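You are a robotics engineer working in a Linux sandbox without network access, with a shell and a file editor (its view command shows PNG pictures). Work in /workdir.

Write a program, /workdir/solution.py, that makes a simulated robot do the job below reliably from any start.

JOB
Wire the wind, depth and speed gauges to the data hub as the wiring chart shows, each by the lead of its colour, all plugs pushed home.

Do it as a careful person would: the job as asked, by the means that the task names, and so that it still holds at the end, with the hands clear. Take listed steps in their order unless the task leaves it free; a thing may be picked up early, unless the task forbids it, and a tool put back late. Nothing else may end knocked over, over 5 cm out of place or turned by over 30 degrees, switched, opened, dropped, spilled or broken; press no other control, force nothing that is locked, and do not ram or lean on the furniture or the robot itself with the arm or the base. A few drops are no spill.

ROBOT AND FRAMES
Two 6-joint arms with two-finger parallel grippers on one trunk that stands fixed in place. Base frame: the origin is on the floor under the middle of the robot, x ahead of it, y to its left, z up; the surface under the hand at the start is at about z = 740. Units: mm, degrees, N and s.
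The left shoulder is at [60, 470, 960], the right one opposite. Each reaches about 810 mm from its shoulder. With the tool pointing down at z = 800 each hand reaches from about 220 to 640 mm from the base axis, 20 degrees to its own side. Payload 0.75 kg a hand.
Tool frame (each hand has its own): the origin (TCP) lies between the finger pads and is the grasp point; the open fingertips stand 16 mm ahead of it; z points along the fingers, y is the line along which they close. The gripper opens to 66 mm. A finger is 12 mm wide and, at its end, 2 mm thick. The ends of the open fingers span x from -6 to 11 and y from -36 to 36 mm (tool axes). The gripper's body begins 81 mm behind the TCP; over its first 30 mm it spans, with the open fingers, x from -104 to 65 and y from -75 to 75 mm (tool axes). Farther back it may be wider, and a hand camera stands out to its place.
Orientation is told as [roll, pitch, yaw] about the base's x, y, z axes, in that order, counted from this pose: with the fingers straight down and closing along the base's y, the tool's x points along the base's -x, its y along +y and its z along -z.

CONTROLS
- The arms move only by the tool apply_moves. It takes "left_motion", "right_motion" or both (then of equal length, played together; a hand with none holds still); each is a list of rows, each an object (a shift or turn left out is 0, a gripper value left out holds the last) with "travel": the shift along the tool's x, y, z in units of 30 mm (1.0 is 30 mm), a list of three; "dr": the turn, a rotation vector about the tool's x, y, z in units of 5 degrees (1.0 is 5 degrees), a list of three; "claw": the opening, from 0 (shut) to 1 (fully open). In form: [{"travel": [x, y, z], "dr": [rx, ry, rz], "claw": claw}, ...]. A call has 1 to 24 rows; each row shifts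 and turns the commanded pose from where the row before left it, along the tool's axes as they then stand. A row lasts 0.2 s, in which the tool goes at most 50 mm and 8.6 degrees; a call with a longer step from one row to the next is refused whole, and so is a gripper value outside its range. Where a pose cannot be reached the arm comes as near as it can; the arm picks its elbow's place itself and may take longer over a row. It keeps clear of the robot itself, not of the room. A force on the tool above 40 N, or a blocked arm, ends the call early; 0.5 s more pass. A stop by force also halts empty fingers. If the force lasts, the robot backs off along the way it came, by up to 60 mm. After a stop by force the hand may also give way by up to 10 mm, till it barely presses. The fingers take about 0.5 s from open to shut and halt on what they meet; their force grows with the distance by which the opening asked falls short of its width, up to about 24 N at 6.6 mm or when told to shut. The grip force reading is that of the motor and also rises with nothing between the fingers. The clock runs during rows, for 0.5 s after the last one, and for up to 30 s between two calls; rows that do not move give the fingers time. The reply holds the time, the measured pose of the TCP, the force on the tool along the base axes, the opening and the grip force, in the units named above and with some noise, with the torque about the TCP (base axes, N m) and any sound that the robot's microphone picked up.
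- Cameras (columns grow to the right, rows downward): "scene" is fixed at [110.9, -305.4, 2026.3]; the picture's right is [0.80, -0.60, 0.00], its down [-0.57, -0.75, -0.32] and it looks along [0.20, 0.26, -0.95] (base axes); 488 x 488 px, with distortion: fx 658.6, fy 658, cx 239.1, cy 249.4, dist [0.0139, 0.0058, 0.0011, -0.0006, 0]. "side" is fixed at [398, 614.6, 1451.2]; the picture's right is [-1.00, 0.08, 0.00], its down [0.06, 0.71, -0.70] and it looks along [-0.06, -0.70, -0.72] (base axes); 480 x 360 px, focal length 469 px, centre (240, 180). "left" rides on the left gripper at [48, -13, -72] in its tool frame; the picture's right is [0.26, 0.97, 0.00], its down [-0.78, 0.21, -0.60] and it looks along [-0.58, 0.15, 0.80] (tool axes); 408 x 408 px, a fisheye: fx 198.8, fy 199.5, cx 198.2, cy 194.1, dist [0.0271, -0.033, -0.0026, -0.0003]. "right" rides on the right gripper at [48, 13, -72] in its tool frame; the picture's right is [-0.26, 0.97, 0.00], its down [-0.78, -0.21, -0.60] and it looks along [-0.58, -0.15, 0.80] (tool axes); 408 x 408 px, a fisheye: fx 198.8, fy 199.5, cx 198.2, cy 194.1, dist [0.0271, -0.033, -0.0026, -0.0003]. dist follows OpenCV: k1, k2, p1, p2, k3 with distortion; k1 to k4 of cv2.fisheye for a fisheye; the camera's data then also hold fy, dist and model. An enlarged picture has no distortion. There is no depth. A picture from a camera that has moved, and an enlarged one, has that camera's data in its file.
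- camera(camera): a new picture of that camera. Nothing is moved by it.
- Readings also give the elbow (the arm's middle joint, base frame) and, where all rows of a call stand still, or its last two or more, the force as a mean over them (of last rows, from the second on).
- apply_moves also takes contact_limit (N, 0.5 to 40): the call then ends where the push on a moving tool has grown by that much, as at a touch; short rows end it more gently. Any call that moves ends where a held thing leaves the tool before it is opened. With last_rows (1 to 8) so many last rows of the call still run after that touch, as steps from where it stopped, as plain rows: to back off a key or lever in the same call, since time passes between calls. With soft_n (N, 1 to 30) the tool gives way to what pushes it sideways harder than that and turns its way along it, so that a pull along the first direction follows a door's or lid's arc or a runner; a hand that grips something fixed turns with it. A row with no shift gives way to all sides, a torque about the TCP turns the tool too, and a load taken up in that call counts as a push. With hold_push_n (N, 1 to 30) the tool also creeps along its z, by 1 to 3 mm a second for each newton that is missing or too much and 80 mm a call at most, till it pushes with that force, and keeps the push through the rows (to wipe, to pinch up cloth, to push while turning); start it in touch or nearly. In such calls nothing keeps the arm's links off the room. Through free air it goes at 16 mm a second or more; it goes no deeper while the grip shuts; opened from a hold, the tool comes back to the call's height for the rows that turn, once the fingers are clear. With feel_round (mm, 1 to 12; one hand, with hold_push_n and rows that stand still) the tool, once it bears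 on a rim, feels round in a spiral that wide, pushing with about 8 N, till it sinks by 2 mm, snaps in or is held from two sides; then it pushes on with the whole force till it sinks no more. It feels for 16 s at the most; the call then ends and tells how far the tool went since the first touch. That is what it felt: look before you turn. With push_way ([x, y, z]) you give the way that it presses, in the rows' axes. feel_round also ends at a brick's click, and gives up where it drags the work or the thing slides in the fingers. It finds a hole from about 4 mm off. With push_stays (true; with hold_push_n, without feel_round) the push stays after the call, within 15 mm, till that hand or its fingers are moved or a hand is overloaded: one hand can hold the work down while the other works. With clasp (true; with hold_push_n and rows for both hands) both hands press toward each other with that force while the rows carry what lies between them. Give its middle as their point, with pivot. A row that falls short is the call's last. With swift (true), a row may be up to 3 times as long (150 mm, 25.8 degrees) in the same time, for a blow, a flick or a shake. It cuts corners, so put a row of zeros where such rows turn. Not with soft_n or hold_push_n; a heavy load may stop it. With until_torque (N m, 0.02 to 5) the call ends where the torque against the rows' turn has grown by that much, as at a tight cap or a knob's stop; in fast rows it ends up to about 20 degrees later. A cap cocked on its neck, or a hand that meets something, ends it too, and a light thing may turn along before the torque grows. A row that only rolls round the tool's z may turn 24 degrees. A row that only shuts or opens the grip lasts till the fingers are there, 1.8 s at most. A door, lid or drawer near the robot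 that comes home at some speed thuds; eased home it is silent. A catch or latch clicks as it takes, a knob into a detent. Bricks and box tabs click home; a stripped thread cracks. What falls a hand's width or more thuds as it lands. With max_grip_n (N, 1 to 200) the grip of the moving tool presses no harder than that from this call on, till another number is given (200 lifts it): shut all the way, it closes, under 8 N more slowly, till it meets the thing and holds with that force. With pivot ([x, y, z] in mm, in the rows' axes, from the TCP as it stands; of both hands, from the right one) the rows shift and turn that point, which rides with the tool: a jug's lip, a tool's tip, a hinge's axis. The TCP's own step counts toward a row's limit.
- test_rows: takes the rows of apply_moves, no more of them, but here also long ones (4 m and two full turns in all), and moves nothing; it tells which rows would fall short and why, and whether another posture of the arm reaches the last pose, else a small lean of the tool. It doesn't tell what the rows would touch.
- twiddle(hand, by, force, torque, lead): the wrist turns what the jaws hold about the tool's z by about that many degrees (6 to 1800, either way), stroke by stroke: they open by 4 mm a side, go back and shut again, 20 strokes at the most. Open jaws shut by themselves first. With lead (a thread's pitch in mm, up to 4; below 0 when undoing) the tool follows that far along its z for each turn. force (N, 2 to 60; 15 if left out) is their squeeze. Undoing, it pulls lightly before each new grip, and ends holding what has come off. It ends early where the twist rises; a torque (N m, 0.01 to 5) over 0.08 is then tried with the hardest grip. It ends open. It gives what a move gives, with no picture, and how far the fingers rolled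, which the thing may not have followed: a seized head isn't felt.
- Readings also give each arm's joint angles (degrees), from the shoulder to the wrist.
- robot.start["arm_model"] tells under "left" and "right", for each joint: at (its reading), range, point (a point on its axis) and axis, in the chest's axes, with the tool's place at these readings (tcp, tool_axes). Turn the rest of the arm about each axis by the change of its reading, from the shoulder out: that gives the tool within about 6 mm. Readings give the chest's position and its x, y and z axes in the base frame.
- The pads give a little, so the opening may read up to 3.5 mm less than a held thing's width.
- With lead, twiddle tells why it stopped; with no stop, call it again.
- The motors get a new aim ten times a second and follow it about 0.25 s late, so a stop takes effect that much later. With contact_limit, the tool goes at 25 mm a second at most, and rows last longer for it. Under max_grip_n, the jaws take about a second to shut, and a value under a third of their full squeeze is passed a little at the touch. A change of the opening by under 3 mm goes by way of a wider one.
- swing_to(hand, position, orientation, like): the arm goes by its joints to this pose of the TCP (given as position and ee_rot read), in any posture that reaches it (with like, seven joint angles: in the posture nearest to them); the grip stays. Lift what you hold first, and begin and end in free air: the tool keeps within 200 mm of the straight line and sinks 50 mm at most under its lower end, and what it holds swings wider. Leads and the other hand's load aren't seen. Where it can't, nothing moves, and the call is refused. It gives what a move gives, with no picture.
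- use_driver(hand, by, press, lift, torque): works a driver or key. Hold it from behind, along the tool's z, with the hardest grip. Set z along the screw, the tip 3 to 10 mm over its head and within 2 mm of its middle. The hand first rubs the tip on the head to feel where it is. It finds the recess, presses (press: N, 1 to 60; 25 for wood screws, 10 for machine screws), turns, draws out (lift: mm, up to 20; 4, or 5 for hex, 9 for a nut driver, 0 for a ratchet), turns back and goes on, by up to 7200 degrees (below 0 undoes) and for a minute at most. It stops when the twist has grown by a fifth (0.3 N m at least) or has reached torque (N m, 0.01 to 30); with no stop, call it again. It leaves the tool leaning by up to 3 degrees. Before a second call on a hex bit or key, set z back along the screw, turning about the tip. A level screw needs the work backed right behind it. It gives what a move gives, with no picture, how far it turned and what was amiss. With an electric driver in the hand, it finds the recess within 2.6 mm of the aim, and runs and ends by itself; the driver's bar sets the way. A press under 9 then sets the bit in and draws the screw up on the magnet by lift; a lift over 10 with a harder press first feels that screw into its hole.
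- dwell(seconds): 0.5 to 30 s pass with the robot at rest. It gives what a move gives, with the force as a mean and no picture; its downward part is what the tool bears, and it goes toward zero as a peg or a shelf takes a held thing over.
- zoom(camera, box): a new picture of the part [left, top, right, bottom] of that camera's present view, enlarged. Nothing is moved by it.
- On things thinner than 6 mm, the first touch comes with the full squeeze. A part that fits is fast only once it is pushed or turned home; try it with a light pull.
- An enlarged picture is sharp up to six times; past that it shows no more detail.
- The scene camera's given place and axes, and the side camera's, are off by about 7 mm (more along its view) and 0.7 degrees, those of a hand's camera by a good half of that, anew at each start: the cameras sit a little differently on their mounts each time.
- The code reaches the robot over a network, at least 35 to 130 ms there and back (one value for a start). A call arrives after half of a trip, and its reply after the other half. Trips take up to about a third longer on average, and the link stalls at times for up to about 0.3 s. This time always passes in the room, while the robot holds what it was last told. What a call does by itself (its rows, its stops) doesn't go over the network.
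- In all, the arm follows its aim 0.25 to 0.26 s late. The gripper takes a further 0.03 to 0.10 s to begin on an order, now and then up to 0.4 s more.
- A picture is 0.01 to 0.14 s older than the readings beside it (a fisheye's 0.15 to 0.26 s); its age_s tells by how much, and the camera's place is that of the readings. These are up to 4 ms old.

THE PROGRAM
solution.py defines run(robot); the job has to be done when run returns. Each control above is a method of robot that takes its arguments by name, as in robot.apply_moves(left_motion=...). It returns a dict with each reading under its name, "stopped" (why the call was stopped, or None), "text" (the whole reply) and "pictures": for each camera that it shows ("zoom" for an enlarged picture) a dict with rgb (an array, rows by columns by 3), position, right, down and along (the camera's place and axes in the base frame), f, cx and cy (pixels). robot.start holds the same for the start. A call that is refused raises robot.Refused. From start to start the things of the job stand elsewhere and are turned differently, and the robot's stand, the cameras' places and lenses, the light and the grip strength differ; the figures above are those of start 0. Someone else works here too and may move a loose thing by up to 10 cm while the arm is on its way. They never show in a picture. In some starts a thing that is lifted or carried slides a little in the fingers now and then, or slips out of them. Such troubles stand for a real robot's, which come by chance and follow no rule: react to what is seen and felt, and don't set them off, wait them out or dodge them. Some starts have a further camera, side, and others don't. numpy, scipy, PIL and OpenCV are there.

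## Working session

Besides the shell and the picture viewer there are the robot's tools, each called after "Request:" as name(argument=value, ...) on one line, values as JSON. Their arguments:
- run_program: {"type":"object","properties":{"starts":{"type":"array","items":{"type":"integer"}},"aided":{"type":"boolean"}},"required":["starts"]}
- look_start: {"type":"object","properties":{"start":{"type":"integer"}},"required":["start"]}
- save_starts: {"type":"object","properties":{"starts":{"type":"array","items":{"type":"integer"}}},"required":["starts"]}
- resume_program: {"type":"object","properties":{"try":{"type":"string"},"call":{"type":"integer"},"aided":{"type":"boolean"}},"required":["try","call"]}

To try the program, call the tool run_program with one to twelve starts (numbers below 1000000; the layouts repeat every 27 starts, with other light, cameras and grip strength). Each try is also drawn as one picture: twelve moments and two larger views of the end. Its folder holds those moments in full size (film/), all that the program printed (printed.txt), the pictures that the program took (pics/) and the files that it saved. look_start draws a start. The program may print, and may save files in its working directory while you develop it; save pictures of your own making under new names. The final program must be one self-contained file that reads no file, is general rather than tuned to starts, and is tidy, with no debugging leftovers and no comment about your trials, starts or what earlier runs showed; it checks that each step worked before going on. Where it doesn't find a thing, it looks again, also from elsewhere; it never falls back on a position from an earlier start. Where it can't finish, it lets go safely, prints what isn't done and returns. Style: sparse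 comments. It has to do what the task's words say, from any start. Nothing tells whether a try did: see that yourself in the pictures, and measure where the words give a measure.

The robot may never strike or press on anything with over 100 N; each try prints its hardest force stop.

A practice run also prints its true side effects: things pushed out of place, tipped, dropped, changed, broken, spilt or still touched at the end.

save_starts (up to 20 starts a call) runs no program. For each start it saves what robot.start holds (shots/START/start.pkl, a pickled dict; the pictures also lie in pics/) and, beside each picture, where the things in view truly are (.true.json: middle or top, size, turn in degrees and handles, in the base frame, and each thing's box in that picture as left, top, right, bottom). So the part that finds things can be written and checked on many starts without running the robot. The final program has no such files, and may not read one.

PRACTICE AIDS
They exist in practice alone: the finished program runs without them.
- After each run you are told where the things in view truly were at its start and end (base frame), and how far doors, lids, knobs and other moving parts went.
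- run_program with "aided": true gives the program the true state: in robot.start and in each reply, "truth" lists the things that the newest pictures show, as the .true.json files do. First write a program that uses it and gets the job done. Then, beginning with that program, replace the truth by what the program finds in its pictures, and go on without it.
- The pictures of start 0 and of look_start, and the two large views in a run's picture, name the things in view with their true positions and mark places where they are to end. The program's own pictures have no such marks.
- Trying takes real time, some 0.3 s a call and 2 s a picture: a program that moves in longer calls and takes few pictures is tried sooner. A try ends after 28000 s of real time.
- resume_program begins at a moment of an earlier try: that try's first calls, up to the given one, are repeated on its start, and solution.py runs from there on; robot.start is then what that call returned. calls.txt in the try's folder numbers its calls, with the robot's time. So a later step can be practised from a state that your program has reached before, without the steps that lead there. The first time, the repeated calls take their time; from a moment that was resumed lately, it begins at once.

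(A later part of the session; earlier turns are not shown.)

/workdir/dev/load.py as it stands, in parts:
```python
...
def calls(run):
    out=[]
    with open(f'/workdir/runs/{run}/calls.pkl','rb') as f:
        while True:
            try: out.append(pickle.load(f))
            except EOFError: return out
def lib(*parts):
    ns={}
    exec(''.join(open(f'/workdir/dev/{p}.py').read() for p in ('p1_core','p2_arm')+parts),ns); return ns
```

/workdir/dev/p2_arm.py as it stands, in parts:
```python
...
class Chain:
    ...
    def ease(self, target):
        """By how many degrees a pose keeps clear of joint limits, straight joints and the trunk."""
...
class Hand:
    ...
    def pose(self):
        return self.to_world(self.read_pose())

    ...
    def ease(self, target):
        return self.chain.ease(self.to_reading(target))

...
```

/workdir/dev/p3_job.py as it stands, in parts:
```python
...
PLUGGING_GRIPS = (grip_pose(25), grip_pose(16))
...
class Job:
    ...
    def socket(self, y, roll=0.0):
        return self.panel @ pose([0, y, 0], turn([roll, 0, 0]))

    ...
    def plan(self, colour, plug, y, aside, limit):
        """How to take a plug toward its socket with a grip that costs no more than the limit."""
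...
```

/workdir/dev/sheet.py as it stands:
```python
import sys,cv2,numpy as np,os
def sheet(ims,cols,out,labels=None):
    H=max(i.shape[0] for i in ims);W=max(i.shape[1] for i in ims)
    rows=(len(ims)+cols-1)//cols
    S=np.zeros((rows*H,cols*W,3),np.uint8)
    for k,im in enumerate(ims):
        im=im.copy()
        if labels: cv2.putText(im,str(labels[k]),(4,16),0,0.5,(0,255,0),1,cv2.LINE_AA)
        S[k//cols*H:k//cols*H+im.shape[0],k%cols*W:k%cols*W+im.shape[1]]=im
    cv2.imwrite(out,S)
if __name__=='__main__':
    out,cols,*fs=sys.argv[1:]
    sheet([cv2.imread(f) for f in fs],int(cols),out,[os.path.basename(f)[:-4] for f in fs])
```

```bash
cd /workdir; cat dev/brief.sh; cat dev/wrap.py; cat dev/wrap2.py; cat dev/load.py; ls runs/028_start3 runs/028_start3/dbg | head -60
```

```text
#!/bin/bash
# brief log of a run
grep -E "plan|TROUBLE|STOP|PROUD|pop|thud|hidden_plug|WRONG|recover|low plug|False|push_again|END" runs/$1/log.txt | cut -c1-170


# ================================================================ DEV WRAPPER
import pickle as _pk, os as _os, time as _time, traceback as _tb, functools as _ft
np.set_printoptions(suppress=True, linewidth=220, precision=1)
_N = [0]; _STATE = {'t': 0, 'calls': 0, 'truth': None}
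_os.makedirs('dbg', exist_ok=True)
def _save(tag, obj):
    _N[0] += 1
    _pk.dump(obj, open(f'dbg/{_N[0]:04d}_{tag}.pkl', 'wb'))
    return _N[0]
def say(*a):
    with open('log.txt', 'a') as f: print(f"[{_STATE['calls']:3d} {_STATE['t']:4.0f}]", *a, file=f)
def fp(T): return f"{T[:3,3]} r{turn_vector(T[:3,:3])}"
def truth_plugs():
    return [(t['name'][0], t['centre'], round(wrap(t['yaw'] + 90)), t['tilt']) for t in (_STATE['truth'] or []) if 'plug' in t['name']]
class _Rec:
    def __init__(s, robot): s._r = robot; s.start = robot.start; s.Refused = robot.Refused; s.f = open('calls.pkl', 'wb'); _pk.dump(dict(robot.start), open('start.pkl', 'wb'))
    def __getattr__(s, name):
        def call(**kw):
            r = getattr(s._r, name)(**kw)
            _STATE['calls'] += 1; _STATE['t'] = r.get('time', _STATE['t']) or _STATE['t']
            if r.get('truth'): _STATE['truth'] = r['truth']
            _pk.dump((name, kw, r), s.f); s.f.flush()
            for l in (r.get('text') or '').split('\n'):
                if 'sound' in l.lower() or 'heard' in l.lower(): say('   SOUND', l)
            if r.get('stopped'): say('   STOP', r['stopped'])
            return r
        return call
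_fit0 = fit_shape
def fit_shape(frame, pivot, spread, pictures, outline, reaches, least_step):
    out, marks = _fit0(frame, pivot, spread, pictures, outline, reaches, least_step)
    _N[0] += 1
    if _STATE.get('mute'): return out, marks
    for k, ((view, _), (pts, hits)) in enumerate(zip(pictures, marks)):
        im = np.ascontiguousarray(np.uint8(np.clip(view.rgb[..., ::-1], 0, 255)))
        im = cv2.resize(im, None, fx=1.5, fy=1.5)
        for u, h in zip(view.project(apply(out, pts)), hits):
            if np.all(np.abs(u) < 2000): cv2.circle(im, tuple(int(v) for v in ((u + .5) * 1.5 - .5).round()), 1, (0, 255, 0) if h else (255, 0, 255), -1)
        if view.eye[2] < 1300: im = im[::-1, ::-1]
        cv2.imwrite(f"dbg/{_STATE['calls']:03d}_{_N[0]:03d}_{outline.__name__[:-8]}{k}.jpg", im, [1, 88])
    return out, marks
def _trace(cls, name, show=lambda r, *a, **k: r):
    f = getattr(cls, name)
    @_ft.wraps(f)
    def g(*a, **k):
        try: r = f(*a, **k)
        except Trouble as e:
            say(name, 'TROUBLE', e); _STATE['troubles'] = _STATE.get('troubles', 0) + 1; raise
        say(name, show(r, *a, **k))
        return r
    setattr(cls, name, g)
_trace(Hand, 'find_fingertips', lambda r, h, *a: f"{h.side} {r} {h.mount_shift}")

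_rel = lambda j, T: "({:.0f},{:.0f} h{:.0f})".format(*j.local(middle_of(T))[:2], heading_of(T))
_trace(Job, 'find_panel', lambda r, j: fp(r))
def _px(j, p):
    return tuple(int(v) for v in (((p - j.top.grid[0, 0]) @ j.top.frame[:3, :2]) / j.top.CELL).round()[::-1])
def _draw(j, marks=()):
    im = np.ascontiguousarray(np.uint8(np.clip(j.top.rgb[..., ::-1] * 180, 0, 255)))
    for p, col in [(p, (0, 255, 0)) for ps in j.loose.values() for p in ps] + list(marks):
        cv2.arrowedLine(im, _px(j, apply(p, [-35, 0, 0])), _px(j, apply(p, [10, 0, 0])), col, 1, tipLength=0.2)
    cv2.imwrite(f"dbg/top{_STATE['top']:03d}.png", im[::-1, ::-1])
def _sv(r, j):
    _STATE['top'] = _STATE['calls']; _draw(j)
    return ' '.join(c[0] + ':' + ''.join(_rel(j, p) for p in ps) for c, ps in sorted(j.loose.items()) if ps) + f" gaps { {y: round(float(g), 1) for y, g in j.gaps.items()} } z{j.top.eyes[0, 2]:.0f} {r}" + (" PROUD" if not all(map(j.is_home, j.gaps)) else '')
_trace(Job, 'take_stock', lambda r, j, v: _sv(r, j))
_g0 = Job.gap
def _g(j, v, y):
    r = _g0(j, v, y); _STATE.setdefault('gaps', {})[y] = r; return r
Job.gap = _g
_trace(Job, 'read_chart', lambda r, j: f"{r} " + ('OK' if r == _W else 'WRONG CHART'))
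_W = {55.0: "yellow", -137.5: "yellow", 0.0: "blue", 137.5: "blue", -55.0: "red", -237.5: "red"}
_trace(Hand, 'look_down', lambda r, h, *a: f"{h.side} eye {r.eye} was {(h.pose @ pose(h.mount_shift) @ h.mount)[:3, 3]}")
_trace(Hand, 'find_sockets', lambda r, h, *a: f"{h.side} {r} shift {h.shift} tilt {turn_vector(h.tilt)}")
_rw0 = read_wiring
def read_wiring(view, panel):
    try: return _rw0(view, panel)
    except Trouble as e:
        say('read_wiring TROUBLE', e); raise
_fd0 = fit_displays
def fit_displays(*a):
    r = _fd0(*a); say('   displays', round(r[1], 2), fp(r[0])); return r
def _gp(g): return f"pitch {np.degrees(np.arcsin(np.hypot(g[0,2], g[1,2]))):.0f}{' flip' if g[0,0] > 0 else ''}"
def _pl(r, j, c, p, y, aside, limit):
    if r is None: return f"NONE {c} {_rel(j, p)} -> {y} {aside} {limit}"
    h = r[1]
    _draw(j, [(h.pose, (255, 0, 255))] + ([(r[3], (255, 255, 255))] if r[3] is not None else []))
    return f"{c} {_rel(j, p)} -> {y}: {r[0].side} {_gp(r[2])} " + ('ASIDE ' if aside else '') + (f'CABLE{h.behind:.0f} ' if h.behind else '') + (f'cost {h.cost:.0f} open {h.opening:.0f} ' if h.cost else '') + (f"RELAY to {_rel(j, r[3])}" if r[3] is not None else f"roll {j.roll_for(r[0], r[2], y)}")
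_trace(Job, 'plan', _pl)
_trace(Job, 'locate', lambda r, j, h, c, p, g: f"{middle_of(r) - middle_of(p)} {wrap(heading_of(r) - heading_of(p)):.0f}")
_trace(Job, 'pick', lambda r, j, h, *a: f"width {h.width}")
_trace(Job, 'sight', lambda r, j, h, y, *a: f"ring {r:.2f} tip {j.pin_tip(h, j.socket(y))} apex {apply(inv(j.held), FINGERTIP)} pitch {np.degrees(np.arcsin(j.held[2,0])):.1f} shift {h.shift} tilt {turn_vector(h.tilt)}")
_trace(Job, 'enter', lambda r, j, h, s, a: f"{r} {a} {j.pin_tip(h, s)}")
_trace(Job, 'push_home', lambda r, j, h, s: f"{r} {j.pin_tip(h, s)}")
_trace(Job, 'hidden_plug', lambda r, j, c: f"{c} {[_rel(j, p) for p in r]}")
_trace(Job, 'locate_cable', lambda r, j, h, c, p: f"{middle_of(r) - middle_of(p)} {wrap(heading_of(r) - heading_of(p)):.0f}")
_mv0 = Hand.move
def _mv(h, *t, **k):
    _mv0(h, *t, **k)
    j = _STATE.get('job')
    if j is not None and j.held is not None and k.get('step', 24) <= 3:
        tip = j.local(apply(h.pose @ j.held, [PIN_LENGTH, 0, 0])); y = min(SOCKETS, key=lambda y: abs(y - tip[1]))
        say('      tip', tip - [0, y, 0], 'push' if 'way' in k else '', k.get('force', ''), h.read('ft_force'))
Hand.move = _mv
_in0 = Job.__init__
def _in(j, r): _in0(j, r); _STATE['job'] = j
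Job.__init__ = _in
for _n in ('put_down', 'plug_in', 'recover', 'push_again', 'prepare'): _trace(Job, _n, lambda *a: '')
_fp0 = fit_plug
def fit_plug(*a):
    _STATE['mute'] = a[0].eye[2] > 1050
    r = _fp0(*a)
    if r[1] < 0.65 and not _STATE['mute']: say('   low plug share', round(r[1], 2))
    _STATE['mute'] = False
    return r
_run0 = run
def run(robot):
    robot = _Rec(robot)
    try: _run0(robot)
    finally:
        say('END'); print('calls', _STATE['calls'], 'troubles', _STATE.get('troubles', 0))
_pn0 = Hand.panorama
def _pn(h):
    v = _pn0(h); d = dict(v.__dict__); d['rgb'] = np.float16(d['rgb']); _save('pano', (d, _STATE['job'].panel)); return v
if _os.environ.get('PANO'): Hand.panorama = _pn
import pickle,glob,os,sys
import numpy as np
np.set_printoptions(suppress=True,linewidth=220,precision=2)
def calls(run):
    out=[]
    with open(f'/workdir/runs/{run}/calls.pkl','rb') as f:
        while True:
            try: out.append(pickle.load(f))
            except EOFError: return out
def lib(*parts):
    ns={}
    exec(''.join(open(f'/workdir/dev/{p}.py').read() for p in ('p1_core','p2_arm')+parts),ns); return ns
runs/028_start3:
calls.pkl
calls.txt
dbg
film
film.png
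log.txt
pics
printed.txt
solution.py
start.pkl

runs/028_start3/dbg:
005_001_display0.jpg
005_001_display1.jpg
014_002_panel0.jpg
024_003_panel0.jpg
035_004_display0.jpg
042_011_plug0.jpg
060_018_plug0.jpg
068_019_panel0.jpg
068_019_panel1.jpg
068_020_plug0.jpg
071_021_panel0.jpg
071_021_panel1.jpg
071_022_plug0.jpg
095_029_plug0.jpg
103_030_panel0.jpg
103_030_panel1.jpg
103_031_plug0.jpg
106_032_panel0.jpg
106_032_panel1.jpg
106_033_plug0.jpg
132_040_plug0.jpg
150_047_plug0.jpg
158_048_panel0.jpg
158_048_panel1.jpg
158_049_plug0.jpg
161_050_panel0.jpg
161_050_panel1.jpg
161_051_plug0.jpg
178_058_plug0.jpg
186_059_panel0.jpg
186_059_panel1.jpg
186_060_plug0.jpg
189_061_panel0.jpg
189_061_panel1.jpg
189_062_plug0.jpg
192_063_panel0.jpg
192_063_panel1.jpg
192_064_plug0.jpg
207_071_plug0.jpg
224_078_plug0.jpg
241_085_plug0.jpg
258_092_plug0.jpg
275_099_plug0.jpg
292_106_plug0.jpg
309_113_plug0.jpg
326_120_plug0.jpg
343_127_plug0.jpg
```

```bash
cd /workdir; ls runs/028_start3/dbg/top* runs/028_start21/dbg/top* | head -70; python3 dev/sheet.py tmp/a.png 2 runs/028_start3/dbg/top038.png runs/028_start3/dbg/top203.png runs/028_start3/dbg/top220.png runs/028_start3/dbg/top237.png runs/028_start21/dbg/top038.png runs/028_start21/dbg/top057.png runs/028_start21/dbg/top236.png runs/028_start21/dbg/top253.png; bash dev/brief.sh 028_start19; bash dev/brief.sh 028_start22; bash dev/brief.sh 028_start21 | head -20
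```

```text
runs/028_start21/dbg/top038.png
runs/028_start21/dbg/top057.png
runs/028_start21/dbg/top074.png
runs/028_start21/dbg/top092.png
runs/028_start21/dbg/top119.png
runs/028_start21/dbg/top145.png
runs/028_start21/dbg/top162.png
runs/028_start21/dbg/top188.png
runs/028_start21/dbg/top236.png
runs/028_start21/dbg/top253.png
runs/028_start21/dbg/top270.png
runs/028_start21/dbg/top287.png
runs/028_start21/dbg/top304.png
runs/028_start21/dbg/top321.png
runs/028_start21/dbg/top338.png
runs/028_start21/dbg/top355.png
runs/028_start21/dbg/top372.png
runs/028_start21/dbg/top389.png
runs/028_start21/dbg/top406.png
runs/028_start21/dbg/top423.png
runs/028_start21/dbg/top440.png
runs/028_start21/dbg/top457.png
runs/028_start21/dbg/top474.png
runs/028_start21/dbg/top505.png
runs/028_start21/dbg/top531.png
runs/028_start3/dbg/top038.png
runs/028_start3/dbg/top056.png
runs/028_start3/dbg/top090.png
runs/028_start3/dbg/top128.png
runs/028_start3/dbg/top146.png
runs/028_start3/dbg/top173.png
runs/028_start3/dbg/top203.png
runs/028_start3/dbg/top220.png
runs/028_start3/dbg/top237.png
runs/028_start3/dbg/top254.png
runs/028_start3/dbg/top271.png
runs/028_start3/dbg/top288.png
runs/028_start3/dbg/top305.png
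runs/028_start3/dbg/top322.png
runs/028_start3/dbg/top339.png
runs/028_start3/dbg/top356.png
runs/028_start3/dbg/top373.png
runs/028_start3/dbg/top390.png
runs/028_start3/dbg/top407.png
runs/028_start3/dbg/top424.png
runs/028_start3/dbg/top441.png
runs/028_start3/dbg/top458.png
runs/028_start3/dbg/top475.png
runs/028_start3/dbg/top492.png
runs/028_start3/dbg/top509.png
runs/028_start3/dbg/top526.png
runs/028_start3/dbg/top543.png
runs/028_start3/dbg/top560.png
runs/028_start3/dbg/top577.png
runs/028_start3/dbg/top594.png
runs/028_start3/dbg/top611.png
[ 38   49] plan blue (-154,-75 h-8) -> 137.5: left pitch 15 ASIDE RELAY to (-170,155 h29)
[ 57   84] plan blue (-194,-164 h-53) -> 0.0: left pitch 15 ASIDE RELAY to (-230,-160 h-61)
[ 60   96] locate TROUBLE the blue plug has moved out of reach
[ 60   96] pick TROUBLE the blue plug has moved out of reach
[ 63  100] recover 
[ 67  106] plan blue (-194,-164 h-53) -> 0.0: left pitch 15 ASIDE RELAY to (-230,-160 h-61)
[ 70  118] locate TROUBLE the blue plug has moved out of reach
[ 70  118] pick TROUBLE the blue plug has moved out of reach
[ 73  122] recover 
[ 77  128] plan blue (-194,-164 h-53) -> 0.0: right pitch 15 ASIDE RELAY to (-230,-160 h-61)
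[ 94  158] plan red (-71,-105 h7) -> -237.5: right pitch 25 roll 0
[122  203] plan red (-91,-14 h44) -> -55.0: left pitch 25 roll -5
[151  251] plan yellow (-56,31 h7) -> -137.5: left pitch 25 RELAY to (-70,-115 h-31)
[169  284] plan yellow (-66,125 h22) -> 55.0: left pitch 25 roll 0
[197  327] plan yellow (-73,-114 h-31) -> -137.5: right pitch 25 roll 0
[226  372] plan blue (-232,-152 h-61) -> 0.0: left pitch 25 roll 0
[252  415] enter False [0. 0.] [ 0.1 -2.9 -0. ]
[269  440] plan blue (-164,159 h52) -> 137.5: left pitch 25 roll 0
[296  481] END
[ 38   51] plan blue (-125,-68 h15) -> 137.5: left pitch 15 ASIDE RELAY to (-220,35 h60)
[ 56   86] plan blue (-104,-161 h8) -> 0.0: right pitch 15 ASIDE RELAY to (-190,-265 h-45)
[ 73  118] plan red (-106,-115 h15) -> -237.5: right pitch 25 roll 0
[108  176] plan red (-123,-25 h45) -> -55.0: left pitch 25 roll -5
[129  213] push_home False [ 8.3 -0.7 -5.1]
[142  229] push_home False [ 3.2  0.1 -7.8]
[148  235] plug_in TROUBLE the way is out of the left arm's reach
[152  243] recover 
[155  248] plan red (-93,-51 h45) -> -55.0: right pitch 25 roll 5
[183  296] plan yellow (-83,107 h0) -> -137.5: left pitch 25 RELAY to (-80,-130 h-45)
[202  332] plan yellow (-80,200 h53) -> 55.0: left pitch 25 roll 0
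[233  379] plan yellow (-76,-135 h-45) -> -137.5: right pitch 25 roll 0
[262  426] plan blue (-191,-259 h-45) -> 0.0: right pitch 25 roll 20
[293  478] plan blue (-228,69 h75) -> 137.5: left pitch 25 roll 0
[320  523] END
[ 38   51] plan blue (-57,-172 h-38) -> 137.5: left pitch 15 ASIDE RELAY to (-230,-85 h75)
[ 57   90] plan blue (-117,-249 h7) -> 0.0: right pitch 15 ASIDE RELAY to (-190,-265 h-45)
[ 74  123] plan red (-119,-81 h-23) -> -237.5: left pitch 15 RELAY to (-110,-190 h-45)
[ 92  158] plan red (-116,-188 h-45) -> -237.5: right pitch 25 roll 0
[119  203] plan red (-79,-4 h45) -> -55.0: left pitch 25 roll 0
[145  247] plan yellow (-130,79 h-23) -> -137.5: left pitch 0 RELAY to (-90,-130 h-60)
[162  280] plan yellow (-91,165 h37) -> 55.0: left pitch 25 roll 0
[188  322] plan yellow (-91,-124 h-45) -> -137.5: left pitch 25 roll 0
[214  363] enter False [0. 0.] [ 0.5 -2.3  1.2]
[236  394] plan blue (-190,-269 h-15) -> 0.0: right pitch 15 RELAY to (-180,-250 h-30)
[253  422] plan blue (-181,-250 h-8) -> 0.0: right pitch 15 RELAY to (-180,-250 h-30)
[270  450] plan blue (-180,-248 h-8) -> 0.0: right pitch 15 RELAY to (-180,-250 h-30)
[287  479] plan blue (-181,-250 h-8) -> 0.0: right pitch 15 RELAY to (-180,-250 h-30)
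[304  508] plan blue (-182,-249 h-8) -> 0.0: right pitch 15 RELAY to (-180,-250 h-30)
[321  537] plan blue (-181,-249 h-8) -> 0.0: right pitch 15 RELAY to (-180,-250 h-30)
[338  566] plan blue (-181,-252 h-8) -> 0.0: right pitch 15 RELAY to (-180,-250 h-30)
[355  595] plan blue (-182,-250 h-8) -> 0.0: right pitch 15 RELAY to (-180,-250 h-30)
[372  624] plan blue (-182,-250 h-8) -> 0.0: right pitch 15 RELAY to (-180,-250 h-30)
[389  653] plan blue (-184,-249 h-8) -> 0.0: right pitch 15 RELAY to (-180,-250 h-30)
[406  681] plan blue (-180,-250 h-8) -> 0.0: right pitch 15 RELAY to (-180,-250 h-30)
```

View /workdir/tmp/a.png

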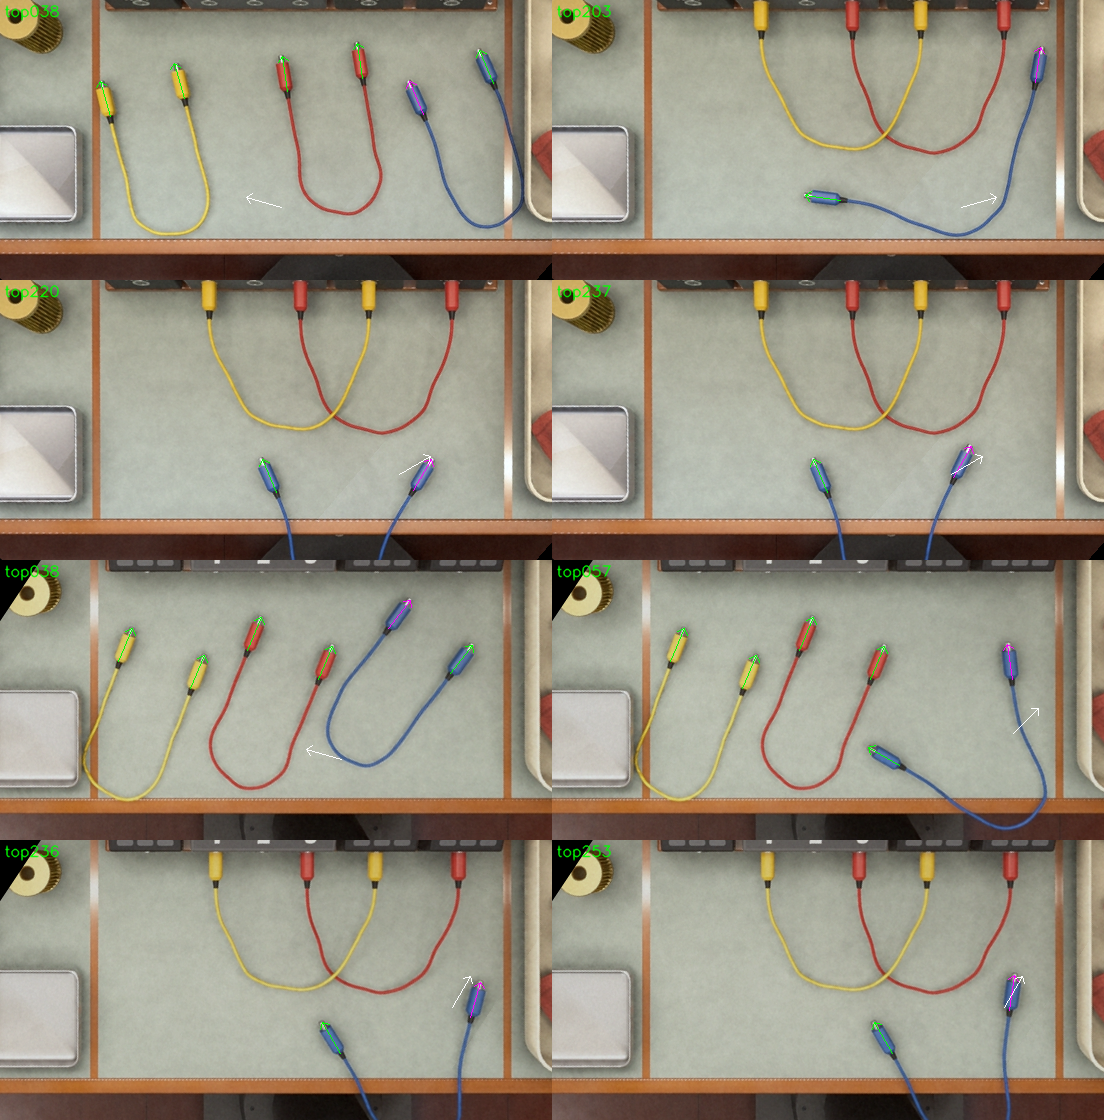

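```bash
cd /workdir; awk '/plan red \(-123/,/plan yellow \(-83/' runs/028_start22/log.txt | cut -c1-200; grep find_panel runs/028_start*/log.txt; python3 tmp/s1.py 027 028
```

```text
[108  176] plan red (-123,-25 h45) -> -55.0: left pitch 25 roll -5
[113  189] locate [-6.2 -0.3 -0.7] 3
[118  196] pick width 14.8
[121  200] sight ring 0.81 tip [-32.1   2.7   7.1] apex [-20.    0.2  -7.3] pitch 25.1 shift [-0.7  2.4  2.6] tilt [ 0.1 -1.8 -3.1]
[124  203] sight ring 0.61 tip [-8.9  1.8 -0.2] apex [-20.3   0.3  -7.4] pitch 25.1 shift [0.4 2.8 2. ] tilt [ 0.6 -2.  -3.3]
[125  205]       tip [-2.8  0.  -0.6]   [-9.1, 12.9, 2.0]
[126  207]       tip [ 2.5 -0.5  0.3] push  [-12.3, 14.8, 3.3]
[126  207] enter True [0. 0.] [ 2.5 -0.5  0.2]
[127  210]       tip [ 6.2 -1.4  0.2] push 4 [-18.4, 18.3, 5.0]
[128  212]       tip [ 8.5 -1.4 -5.1] push 9 [0.1, -7.9, 3.2]
[129  213] push_home False [ 8.3 -0.7 -5.1]
[130  217]       tip [-35.3  -0.5  -4.8]   [9.1, -13.5, -4.0]
[132  217] sight ring 1.00 tip [-36.6   0.1  -1.2] apex [-20.4   0.2  -7.9] pitch 19.4 shift [-0.1  3.1  2.2] tilt [ 1.  -1.9 -3.2]
[135  219] sight ring 0.92 tip [-33.4   2.2   3.6] apex [-20.6   0.2  -8.1] pitch 19.3 shift [0.5 3.7 1.9] tilt [ 1.1 -2.  -2.8]
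[138  222] sight ring 0.80 tip [-11.3  -1.5  -0.2] apex [-20.5   0.   -8. ] pitch 19.4 shift [0.1 3.9 1.9] tilt [ 1.1 -2.1 -3. ]
[139  224]       tip [-3.7 -0.5  0.1]   [-11.0, 12.8, 0.8]
[140  226]       tip [ 1.7 -0.3  0.2] push  [-14.0, 14.6, 3.0]
[141  227]       tip [ 3.1 -0.6 -6.7] push  [8.5, -12.5, 2.4]
[141  227] enter True [0. 0.] [ 3.1 -0.  -6.7]
[142  229] push_home False [ 3.2  0.1 -7.8]
[143  233]       tip [-34.1   2.4  -3.6]   [11.0, -13.2, -3.9]
[145  233] sight ring 0.95 tip [-33.7   2.6   3.8] apex [-22.7  -0.3  -7.7] pitch 5.5 shift [1.  3.  2.2] tilt [ 1.8 -1.8 -2.2]
[148  235] sight ring 0.97 tip [-33.5   3.1   4. ] apex [-23.  -0.  -8.] pitch 5.7 shift [1.7 5.2 0.6] tilt [ 2.1 -1.8 -1.4]
[148  235] plug_in TROUBLE the way is out of the left arm's reach
[152  243] recover 
[155  248] take_stock b:(-191,-259 h-45)(-214,35 h60) r:(-93,-51 h45) y:(-86,204 h8)(-83,107 h0) gaps {-237.5: -0.2} z1741 True
[155  248] plan red (-93,-51 h45) -> -55.0: right pitch 25 roll 5
[160  262] locate [ 0.6  3.3 -0.3] -3
[165  268] pick width 14.8
[168  272] sight ring 0.92 tip [-36.7   1.2   3.4] apex [-18.1   0.6  -6.9] pitch 24.6 shift [ 4.2 10.1 -2.8] tilt [-0.4  0.3 -0. ]
[171  275] sight ring 0.59 tip [-10.8   0.3   0.4] apex [-17.7   0.2  -7.1] pitch 24.7 shift [ 4.8  9.7 -2.8] tilt [-0.3  0.3  0.1]
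[172  277]       tip [-3.1  0.6 -0.8]   [-9.9, -12.3, 1.0]
[173  280]       tip [ 2.1  0.  -0.4] push  [-11.3, -13.2, 2.6]
[174  281]       tip [ 2.9  0.  -0.5] push  [-13.3, -15.5, 2.9]
[174  281] enter True [0. 0.] [ 2.9 -0.  -0.5]
[175  284]       tip [ 6.2  0.2 -0.5] push 4 [-13.3, -11.6, 4.0]
[176  286]    SOUND heard: snap
[176  286]       tip [10.5  0.1 -0.5] push 9 [-6.6, -0.2, 2.7]
[177  287] push_home True [10.6  0.1 -0.5]
[180  291] plug_in 
[183  296] take_stock b:(-191,-259 h-45)(-214,35 h60) y:(-85,204 h0)(-83,107 h0) gaps {-237.5: -0.1, -55.0: 0.1} z1741 True
[183  296] plan yellow (-83,107 h0) -> -137.5: left pitch 25 RELAY to (-80,-130 h-45)
runs/028_start15/log.txt:[  5    8] find_panel [528.8   4.1 782. ] r[ 0.  -0.  -0.2]
runs/028_start16/log.txt:[  5    7] find_panel [518.7   3.7 782. ] r[-0.   0.   0.6]
runs/028_start17/log.txt:[  5    8] find_panel [532.5 100.1 782. ] r[ 0.   0.  -0.7]
runs/028_start18/log.txt:[  5    8] find_panel [541.   56.7 782. ] r[-0.  -0.   0.5]
runs/028_start19/log.txt:[  5    7] find_panel [522.4  60.6 782. ] r[ 0.   0.  -0.9]
runs/028_start21/log.txt:[  5    8] find_panel [525.3 149.7 782. ] r[ 0.   0.  -0.2]
runs/028_start22/log.txt:[  5    7] find_panel [531.7  64.8 782. ] r[ 0.  -0.   0.1]
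runs/028_start3/log.txt:[  5    7] find_panel [535.5  49.8 782. ] r[-0.   0.  -0.4]
('-137.5', 'left', '16', 25) 1 9
('-137.5', 'left', '25', 0) 1 e/13
('-137.5', 'left', '25', 15) 4 13 T:mm(pNone) 22 9
('-137.5', 'left', '25', 30) 1 17
('-137.5', 'right', '16', 0) 5 9 T:reach(pNone) T:reach(pNone) 9 9
('-137.5', 'right', '25', 0) 7 13 22 13 9 17 13 9
('-237.5', 'right', '16', 0) 1 13
('-237.5', 'right', '25', 0) 15 9 9 13 9 17 9 13 13 9 9 13 9 9 22 17
('-55.0', 'left', '25', 0) 6 T:seen(p4.4) 17 9 17 13 9
('-55.0', 'left', '25', 5) 4 9 e/9 17 P/P/T:reach(p25.1)
('-55.0', 'right', '25', 0) 5 9 27 17 22 9
('-55.0', 'right', '25', 5) 4 e/T:reach(p13.2) 13 9 27
('0.0', 'left', '25', 0) 8 22 17 9 9 9 27 e/9 9
('0.0', 'right', '16', 25) 1 9
('0.0', 'right', '16', 30) 1 P/27NOSNAP
('0.0', 'right', '25', 5) 3 9 9 9
('0.0', 'right', '25', 20) 2 22 22
('137.5', 'left', '16', 0) 1 9
('137.5', 'left', '25', 0) 15 e/9 17 T:one(pNone) 9 9 9 9 9 13 13 9 e/9 13 9 13
('55.0', 'left', '25', 0) 16 9 9 9 9 9 9 13 e/9 22 9 13 13 13 9 9 9
```

```bash
cd /workdir; cat > tmp/t.py <<'E'
import sys; sys.path.insert(0,'dev')
from load import *
cs=calls('028_start22'); st=pickle.load(open('runs/028_start22/start.pkl','rb'))
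print(np.array(st['arm_model']['left']['range']))
for k in list(range(123,131))+list(range(137,143)):
    n,kw,r=cs[k]
    if n=='apply_moves':
        rows=kw['left_motion']
        print(k+1,len(rows),r['left_position'],r['left_ee_rot'],r['left_joint angles'],r['left_elbow'], np.sum([x.get('travel',[0,0,0]) for x in rows],0)*30, np.sum([x.get('dr',[0,0,0]) for x in rows],0)*5)
        print('    ',[l for l in r['text'].split('\n') if not l.startswith(('left','right','time','chest'))])
E
python3 tmp/t.py; grep -n "JOINT_\|TRUNK" dev/p1_core.py
```

```text
[[-175.  175.]
 [-104.   70.]
 [   0.    0.]
 [   2.  178.]
 [-175.  175.]
 [-105.  126.]
 [-175.  175.]]
125 5 [495.4, 7.1, 787.7] [-2.5, -23.2, 4.8] [52.3, 61.9, 0.0, 43.0, -20.5, 61.4, 64.3] [239.2, 237.9, 1048.9] [-5.41 -2.53  2.06] [-0.55  0.27 -0.35]
     []
126 8 [500.7, 6.2, 788.7] [-2.4, -22.9, 5.5] [51.9, 63.9, 0.0, 38.7, -19.8, 63.9, 63.6] [241.9, 237.2, 1038.1] [-6.88 -0.56  2.26] [ 0.04  0.18 -0.16]
     []
127 11 [504.4, 5.5, 788.7] [-2.3, -22.7, 5.1] [51.6, 65.0, 0.0, 36.5, -19.3, 64.9, 62.3] [245.1, 237.0, 1032.9] [-14.74   5.9    3.61] [ 0.23 -0.65 -0.24]
     []
128 7 [506.7, 5.8, 783.1] [-2.8, -23.2, 4.8] [51.4, 64.9, 0.0, 37.9, -19.7, 62.8, 62.4] [245.0, 238.1, 1032.9] [-12.12   7.37   1.65] [ 0.4  -1.11 -0.76]
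     []
129 3 [506.5, 5.7, 783.4] [-2.5, -22.9, 5.3] [51.5, 65.8, 0.0, 36.0, -19.5, 64.4, 62.6] [246.0, 237.0, 1029.1] [ 25.13 -15.16   0.79] [-0.1   1.45  1.15]
     []
130 18 [462.9, 6.8, 783.5] [-2.5, -23.1, 4.3] [54.9, 56.7, 0.0, 54.4, -22.1, 56.5, 68.9] [222.9, 238.1, 1075.1] [ 33.56   0.36 -33.72] [ 1.04 -0.58  0.23]
     []
139 6 [496.2, 5.8, 788.2] [-4.8, -17.1, 4.5] [50.2, 63.4, 0.0, 38.7, -12.2, 64.5, 57.9] [249.0, 242.9, 1040.9] [-8.03  1.    2.31] [ 0.02 -0.31 -0.21]
     []
140 9 [501.6, 5.8, 788.5] [-4.6, -16.8, 4.9] [49.8, 65.6, 0.0, 34.2, -11.9, 67.1, 57.4] [252.0, 243.0, 1029.9] [-7.82  0.07  2.55] [ 0.01 -0.12 -0.22]
     []
141 3 [503.0, 5.8, 781.3] [-5.0, -17.3, 4.5] [49.7, 65.5, 0.0, 35.9, -12.0, 64.8, 57.2] [252.0, 243.0, 1029.9] [1.96 1.74 2.95] [ 0.18 -0.2   0.29]
     []
142 3 [503.0, 5.8, 780.1] [-5.0, -17.5, 4.5] [49.8, 65.4, 0.0, 36.3, -12.3, 64.3, 57.5] [252.1, 243.1, 1031.1] [ 3.09 -0.43  5.51] [-0.14  0.28  0.04]
     []
143 17 [465.8, 8.6, 784.5] [-4.6, -17.1, 4.6] [52.4, 57.1, 0.0, 52.0, -13.7, 58.2, 62.2] [233.1, 245.0, 1073.0] [ 28.65  -4.4  -33.8 ] [ 1.02 -0.53 -0.33]
     []
22:TRUNK_CLEARANCE = 240.0
23:JOINT_PLAY = np.array([0.11, 0.72, 0.26, 0.0, 0.15, 0.0])
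24:JOINT_GRAIN = 0.03
25:JOINT_STIFFNESS = np.array([36.0, 80.0, 70.0, 27.0, 40.0, 15.0])
```

```bash
cd /workdir; cat > tmp/t.py <<'E'
import sys,re; sys.path.insert(0,'dev')
from load import *
rows=[]
for run in sorted(glob.glob('runs/02[6-8]_*')):
    name=run.split('/')[1]
    if not os.path.exists(run+'/log.txt'): continue
    cs=calls(name); side=None
    for l in open(run+'/log.txt'):
        m=re.match(r'\[ *(\d+) +\d+\] +(.*)',l); k=int(m[1]); t=m[2]
        if t.startswith('plan') and 'roll' in t: side='left' if ': left' in t else 'right'; plan=t; tips=[]
        if t.startswith('tip') and 'push' in t: tips.append((k,t))
        if t.startswith('push_home') and tips:
            js=np.array([cs[kk-1][2][side+'_joint angles'] for kk,_ in tips])
            f=re.findall(r'push (\d+)',tips[-1][1])
            rows.append((js[:,1].max(),js[:,3].min(),js[:,5].min(),js[:,5].max(),name,plan.split('->')[1],t,f)); tips=[]
for r in sorted(rows)[-45:]: print(*r)
E
python3 tmp/t.py
```

```text
47.6 69.8 50.8 51.7 027_start182  55.0: left pitch 25 roll 0 push_home True [ 9.4 -0.1  0.7] ['9']
47.6 71.2 45.6 46.4 028_start21  -237.5: right pitch 25 roll 0 push_home True [11.4  0.  -0.2] ['9']
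47.8 68.9 46.4 47.7 027_start7  -137.5: right pitch 16 roll 0 push_home True [9.4 0.8 2.9] ['9']
48.3 70.5 46.5 47.2 027_start3  -137.5: right pitch 25 roll 0 push_home True [10.5 -0.1  0.4] ['22']
48.6 70.0 45.0 45.5 028_start18  -137.5: right pitch 16 roll 0 push_home True [10.1  0.  -1.4] ['9']
49.3 69.6 48.3 49.5 028_start3  -137.5: right pitch 25 roll 0 push_home True [10.9  0.9 -0.1] ['9']
50.7 62.5 54.9 56.2 027_start12  -137.5: right pitch 16 roll 0 push_home True [10.5  0.1  0.5] ['9']
50.9 64.6 45.9 47.1 028_start19  0.0: left pitch 25 roll 0 push_home True [10.2 -0.4 -1.1] ['9']
51.9 62.5 49.0 50.0 028_start16  55.0: left pitch 25 roll 0 push_home True [10.  -0.3  0.4] ['9']
52.0 62.9 47.2 47.7 027_start12  0.0: left pitch 25 roll 0 push_home True [10.7  0.2  0.4] ['22']
52.2 61.4 50.5 51.2 028_start18  0.0: left pitch 25 roll 0 push_home True [10.5 -0.2  2.2] ['27']
52.7 60.5 49.0 50.7 027_start161  -55.0: left pitch 25 roll 0 push_home True [11.8  1.1 -0.7] ['9']
53.5 59.1 52.0 53.5 028_start16  -55.0: right pitch 25 roll 0 push_home True [11.2 -0.1  0.4] ['9']
53.8 58.6 51.3 52.7 027_start10  -55.0: right pitch 25 roll 0 push_home True [10.8  0.2  0.6] ['9']
54.3 57.0 55.2 55.8 028_start15  55.0: left pitch 25 roll 0 push_home True [11.4 -0.1 -0.3] ['22']
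54.5 57.5 54.4 55.3 027_start10  55.0: left pitch 25 roll 0 push_home True [ 9.7 -0.   0.8] ['9']
55.3 55.6 54.2 55.0 028_start17  -55.0: left pitch 25 roll 0 push_home True [11.4 -0.   0.1] ['13']
56.4 54.4 56.6 57.6 027_start13  -55.0: left pitch 25 roll 0 push_home True [12.9  0.  -0.4] ['17']
58.1 46.6 64.9 66.1 028_start15  -55.0: right pitch 25 roll 0 push_home True [11.4  0.   0.8] ['22']
58.5 49.6 44.0 44.7 027_start161  -137.5: left pitch 25 cost 2 open 27 roll -15 push_home True [13.4  1.5  0.2] ['22']
59.0 48.7 51.8 52.9 028_start22  -55.0: right pitch 25 roll 5 push_home True [10.6  0.1 -0.5] ['9']
59.7 48.6 42.3 43.0 027_start4  -137.5: left pitch 16 roll -25 push_home True [ 9.5 -0.3  1.2] ['9']
60.2 46.0 53.7 55.1 028_start18  -55.0: right pitch 25 roll 5 push_home True [ 9.1  0.6 -0.9] ['13']
60.2 47.3 42.0 44.3 028_start17  -137.5: left pitch 25 roll -15 push_home True [11.6  0.2 -0.6] ['9']
60.2 49.4 35.3 37.0 027_start182  0.0: right pitch 16 roll 25 push_home True [9.8 0.1 1.5] ['9']
60.6 44.7 54.5 56.5 028_start15  0.0: right pitch 25 roll 5 push_home True [11.3  0.1 -0.9] ['9']
60.6 45.8 54.9 56.2 028_start19  -55.0: left pitch 25 roll -5 push_home True [11.9  0.  -0.5] ['17']
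61.0 45.0 55.7 56.7 027_start7  -55.0: left pitch 25 roll -5 push_home True [11.4  0.   0.4] ['9']
61.5 45.8 40.2 41.0 028_start22  0.0: right pitch 25 roll 20 push_home True [11.4 -0.5  0.1] ['22']
61.9 41.8 52.8 63.0 028_start21  -137.5: left pitch 25 roll 0 push_home True [10.8 -0.1 -1.5] ['13']
62.0 38.5 70.8 71.9 027_start4  -55.0: left pitch 25 roll 0 push_home True [ 9.3 -0.2  0.8] ['17']
62.5 41.7 59.1 60.5 028_start3  -55.0: right pitch 25 roll 5 push_home True [10.7  0.8 -0.8] ['27']
62.5 41.8 49.4 51.2 027_start13  -137.5: left pitch 25 roll -15 push_home True [11.4 -0.  -0.2] ['13']
62.9 42.1 43.4 44.6 027_start7  0.0: right pitch 25 roll 20 push_home True [10.4  0.7  1.3] ['22']
63.5 45.1 30.5 32.1 027_start182  -137.5: left pitch 25 roll -30 push_home True [ 9.2 -0.2  2.3] ['17']
63.8 38.4 60.7 61.5 028_start16  0.0: right pitch 25 roll 5 push_home True [11.   0.8 -0.3] ['9']
63.9 37.9 59.3 61.2 027_start10  0.0: right pitch 25 roll 5 push_home True [10.2  0.5  1.4] ['9']
64.0 42.0 43.6 44.0 027_start3  0.0: right pitch 16 roll 30 push_home True [ 9.7  0.1 -1. ] ['27']
65.0 36.5 62.8 64.9 028_start22  -55.0: left pitch 25 roll -5 push_home False [ 8.3 -0.7 -5.1] ['9']
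65.6 34.2 64.8 67.1 028_start22  -55.0: left pitch 25 roll -5 push_home False [ 3.2  0.1 -7.8] []
67.0 30.4 66.9 69.4 027_start3  -55.0: left pitch 25 roll -5 push_home True [ 9.7  0.2 -0. ] ['9']
67.0 34.7 49.5 51.6 027_start3  0.0: right pitch 16 roll 30 push_home False [ 8.1 -0.   0. ] ['27']
67.3 30.0 67.3 70.6 027_start12  -55.0: right pitch 25 roll 0 push_home True [10.5  0.2  1.6] ['27']
68.2 30.3 67.7 68.5 027_start182  -55.0: right pitch 25 roll 0 push_home True [10.9  0.   0.5] ['17']
68.6 24.9 64.8 74.2 027_start12  -55.0: right pitch 25 roll 5 push_home TROUBLE the way is out of the right arm's reach []
```

```bash
cd /workdir; cat > tmp/t.py <<'E'
import sys,re; sys.path.insert(0,'dev')
from load import *
ns=lib('p3_job'); globals().update(ns)
class R: pass
r=R(); r.start=pickle.load(open('runs/028_start22/start.pkl','rb'))
j=Job(r)
for X in (520,540):
  for by in (-137,-85,-55,-35,0,15,50,100,150):
    j.panel=pose([X,by,782])
    s=f'x{X} y{by:5d} '
    for h in j.hands:
        for g in PLUGGING_GRIPS:
            s+=f' |{h.side[0]} '+' '.join(f'{h.ease(j.socket(0,-h.sign*ro)@pose([3,0,0])@g):3.0f}' for ro in range(0,31,5))
    print(s)
E
python3 tmp/t.py
```

```text
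x520 y -137  |l -90 -90 -90 -90 -90 -90 -90 |l -90 -90 -90 -90 -90 -90 -90 |r  19  13   7   1  -5  -9 -10 |r  22  23  17  12   8   5   3
x520 y  -85  |l -90 -90 -90 -90 -90  -4   2 |l -90 -90 -90 -90 -90 -90  -8 |r  18  20  13   7   1  -5 -10 |r  15  17  19  17  12   7   4
x520 y  -55  |l -90 -90 -90  -5   3   6   8 |l -90 -90 -90 -90 -10   2   5 |r  14  16  18  11   4  -2  -8 |r   9  13  15  17  15  10   6
x520 y  -35  |l -90 -90  -2   5   8  10   4 |l -90 -90 -90  -7   4   7   9 |r  10  13  15  14   7   0  -6 |r   4   9  12  14  16  12   7
x520 y    0  |l  -1   6   9  12  12   5  -1 |l -90  -7   4   8  11  13  10 |r  -1   6   9  12  12   5  -1 |r -90  -7   4   8  11  13  10
x520 y   15  |l   6   9  12  14  10   3  -3 |l  -9   3   8  11  13  14   9 |r -90   0   6   9  12   8   1 |r -90 -90  -5   5   8  10  12
x520 y   50  |l  13  15  18  12   5  -1  -7 |l   8  12  14  17  16  10   6 |r -90 -90 -90  -1   4   7   7 |r -90 -90 -90 -90  -6   3   6
x520 y  100  |l  20  18  11   5  -1  -6 -10 |l  17  19  21  16  11   6   4 |r -90 -90 -90 -90 -90 -90  -4 |r -90 -90 -90 -90 -90 -90 -90
x520 y  150  |l  17  11   5  -0  -6  -9 -10 |l  23  21  16  11   7   4   3 |r -90 -90 -90 -90 -90 -90 -90 |r -90 -90 -90 -90 -90 -90 -90
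x540 y -137  |l -90 -90 -90 -90 -90 -90 -90 |l -90 -90 -90 -90 -90 -90 -90 |r  21  15   9   3  -2  -6  -8 |r  19  21  20  15  11   8   6
x540 y  -85  |l -90 -90 -90 -90 -90 -90  -5 |l -90 -90 -90 -90 -90 -90 -90 |r  15  18  15   9   3  -3  -7 |r  11  14  16  18  15  10   7
x540 y  -55  |l -90 -90 -90 -90  -5   2   5 |l -90 -90 -90 -90 -90 -90   0 |r  10  13  16  13   7   0  -5 |r   5   9  12  14  16  13   9
x540 y  -35  |l -90 -90 -90  -2   4   7   7 |l -90 -90 -90 -90  -8   2   5 |r   6  10  12  15   9   3  -3 |r  -7   4   8  11  13  15  10
x540 y    0  |l -90  -0   6   9  11   8   1 |l -90 -90  -7   4   7  10  11 |r -90  -0   6   9  11   8   1 |r -90 -90  -7   4   7  10  11
x540 y   15  |l  -1   6   9  11  12   6  -1 |l -90  -9   2   7  10  12  12 |r -90 -90   1   6   8  10   4 |r -90 -90 -90  -6   4   7   9
x540 y   50  |l  10  12  15  14   7   1  -4 |l   2   8  11  13  15  13   9 |r -90 -90 -90 -90  -1   4   6 |r -90 -90 -90 -90 -90  -7   2
x540 y  100  |l  18  20  13   7   1  -4  -8 |l  14  16  18  19  14   9   6 |r -90 -90 -90 -90 -90 -90 -90 |r -90 -90 -90 -90 -90 -90 -90
x540 y  150  |l  19  13   7   2  -3  -7  -8 |l  20  22  19  14  10   7   6 |r -90 -90 -90 -90 -90 -90 -90 |r -90 -90 -90 -90 -90 -90 -90
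```

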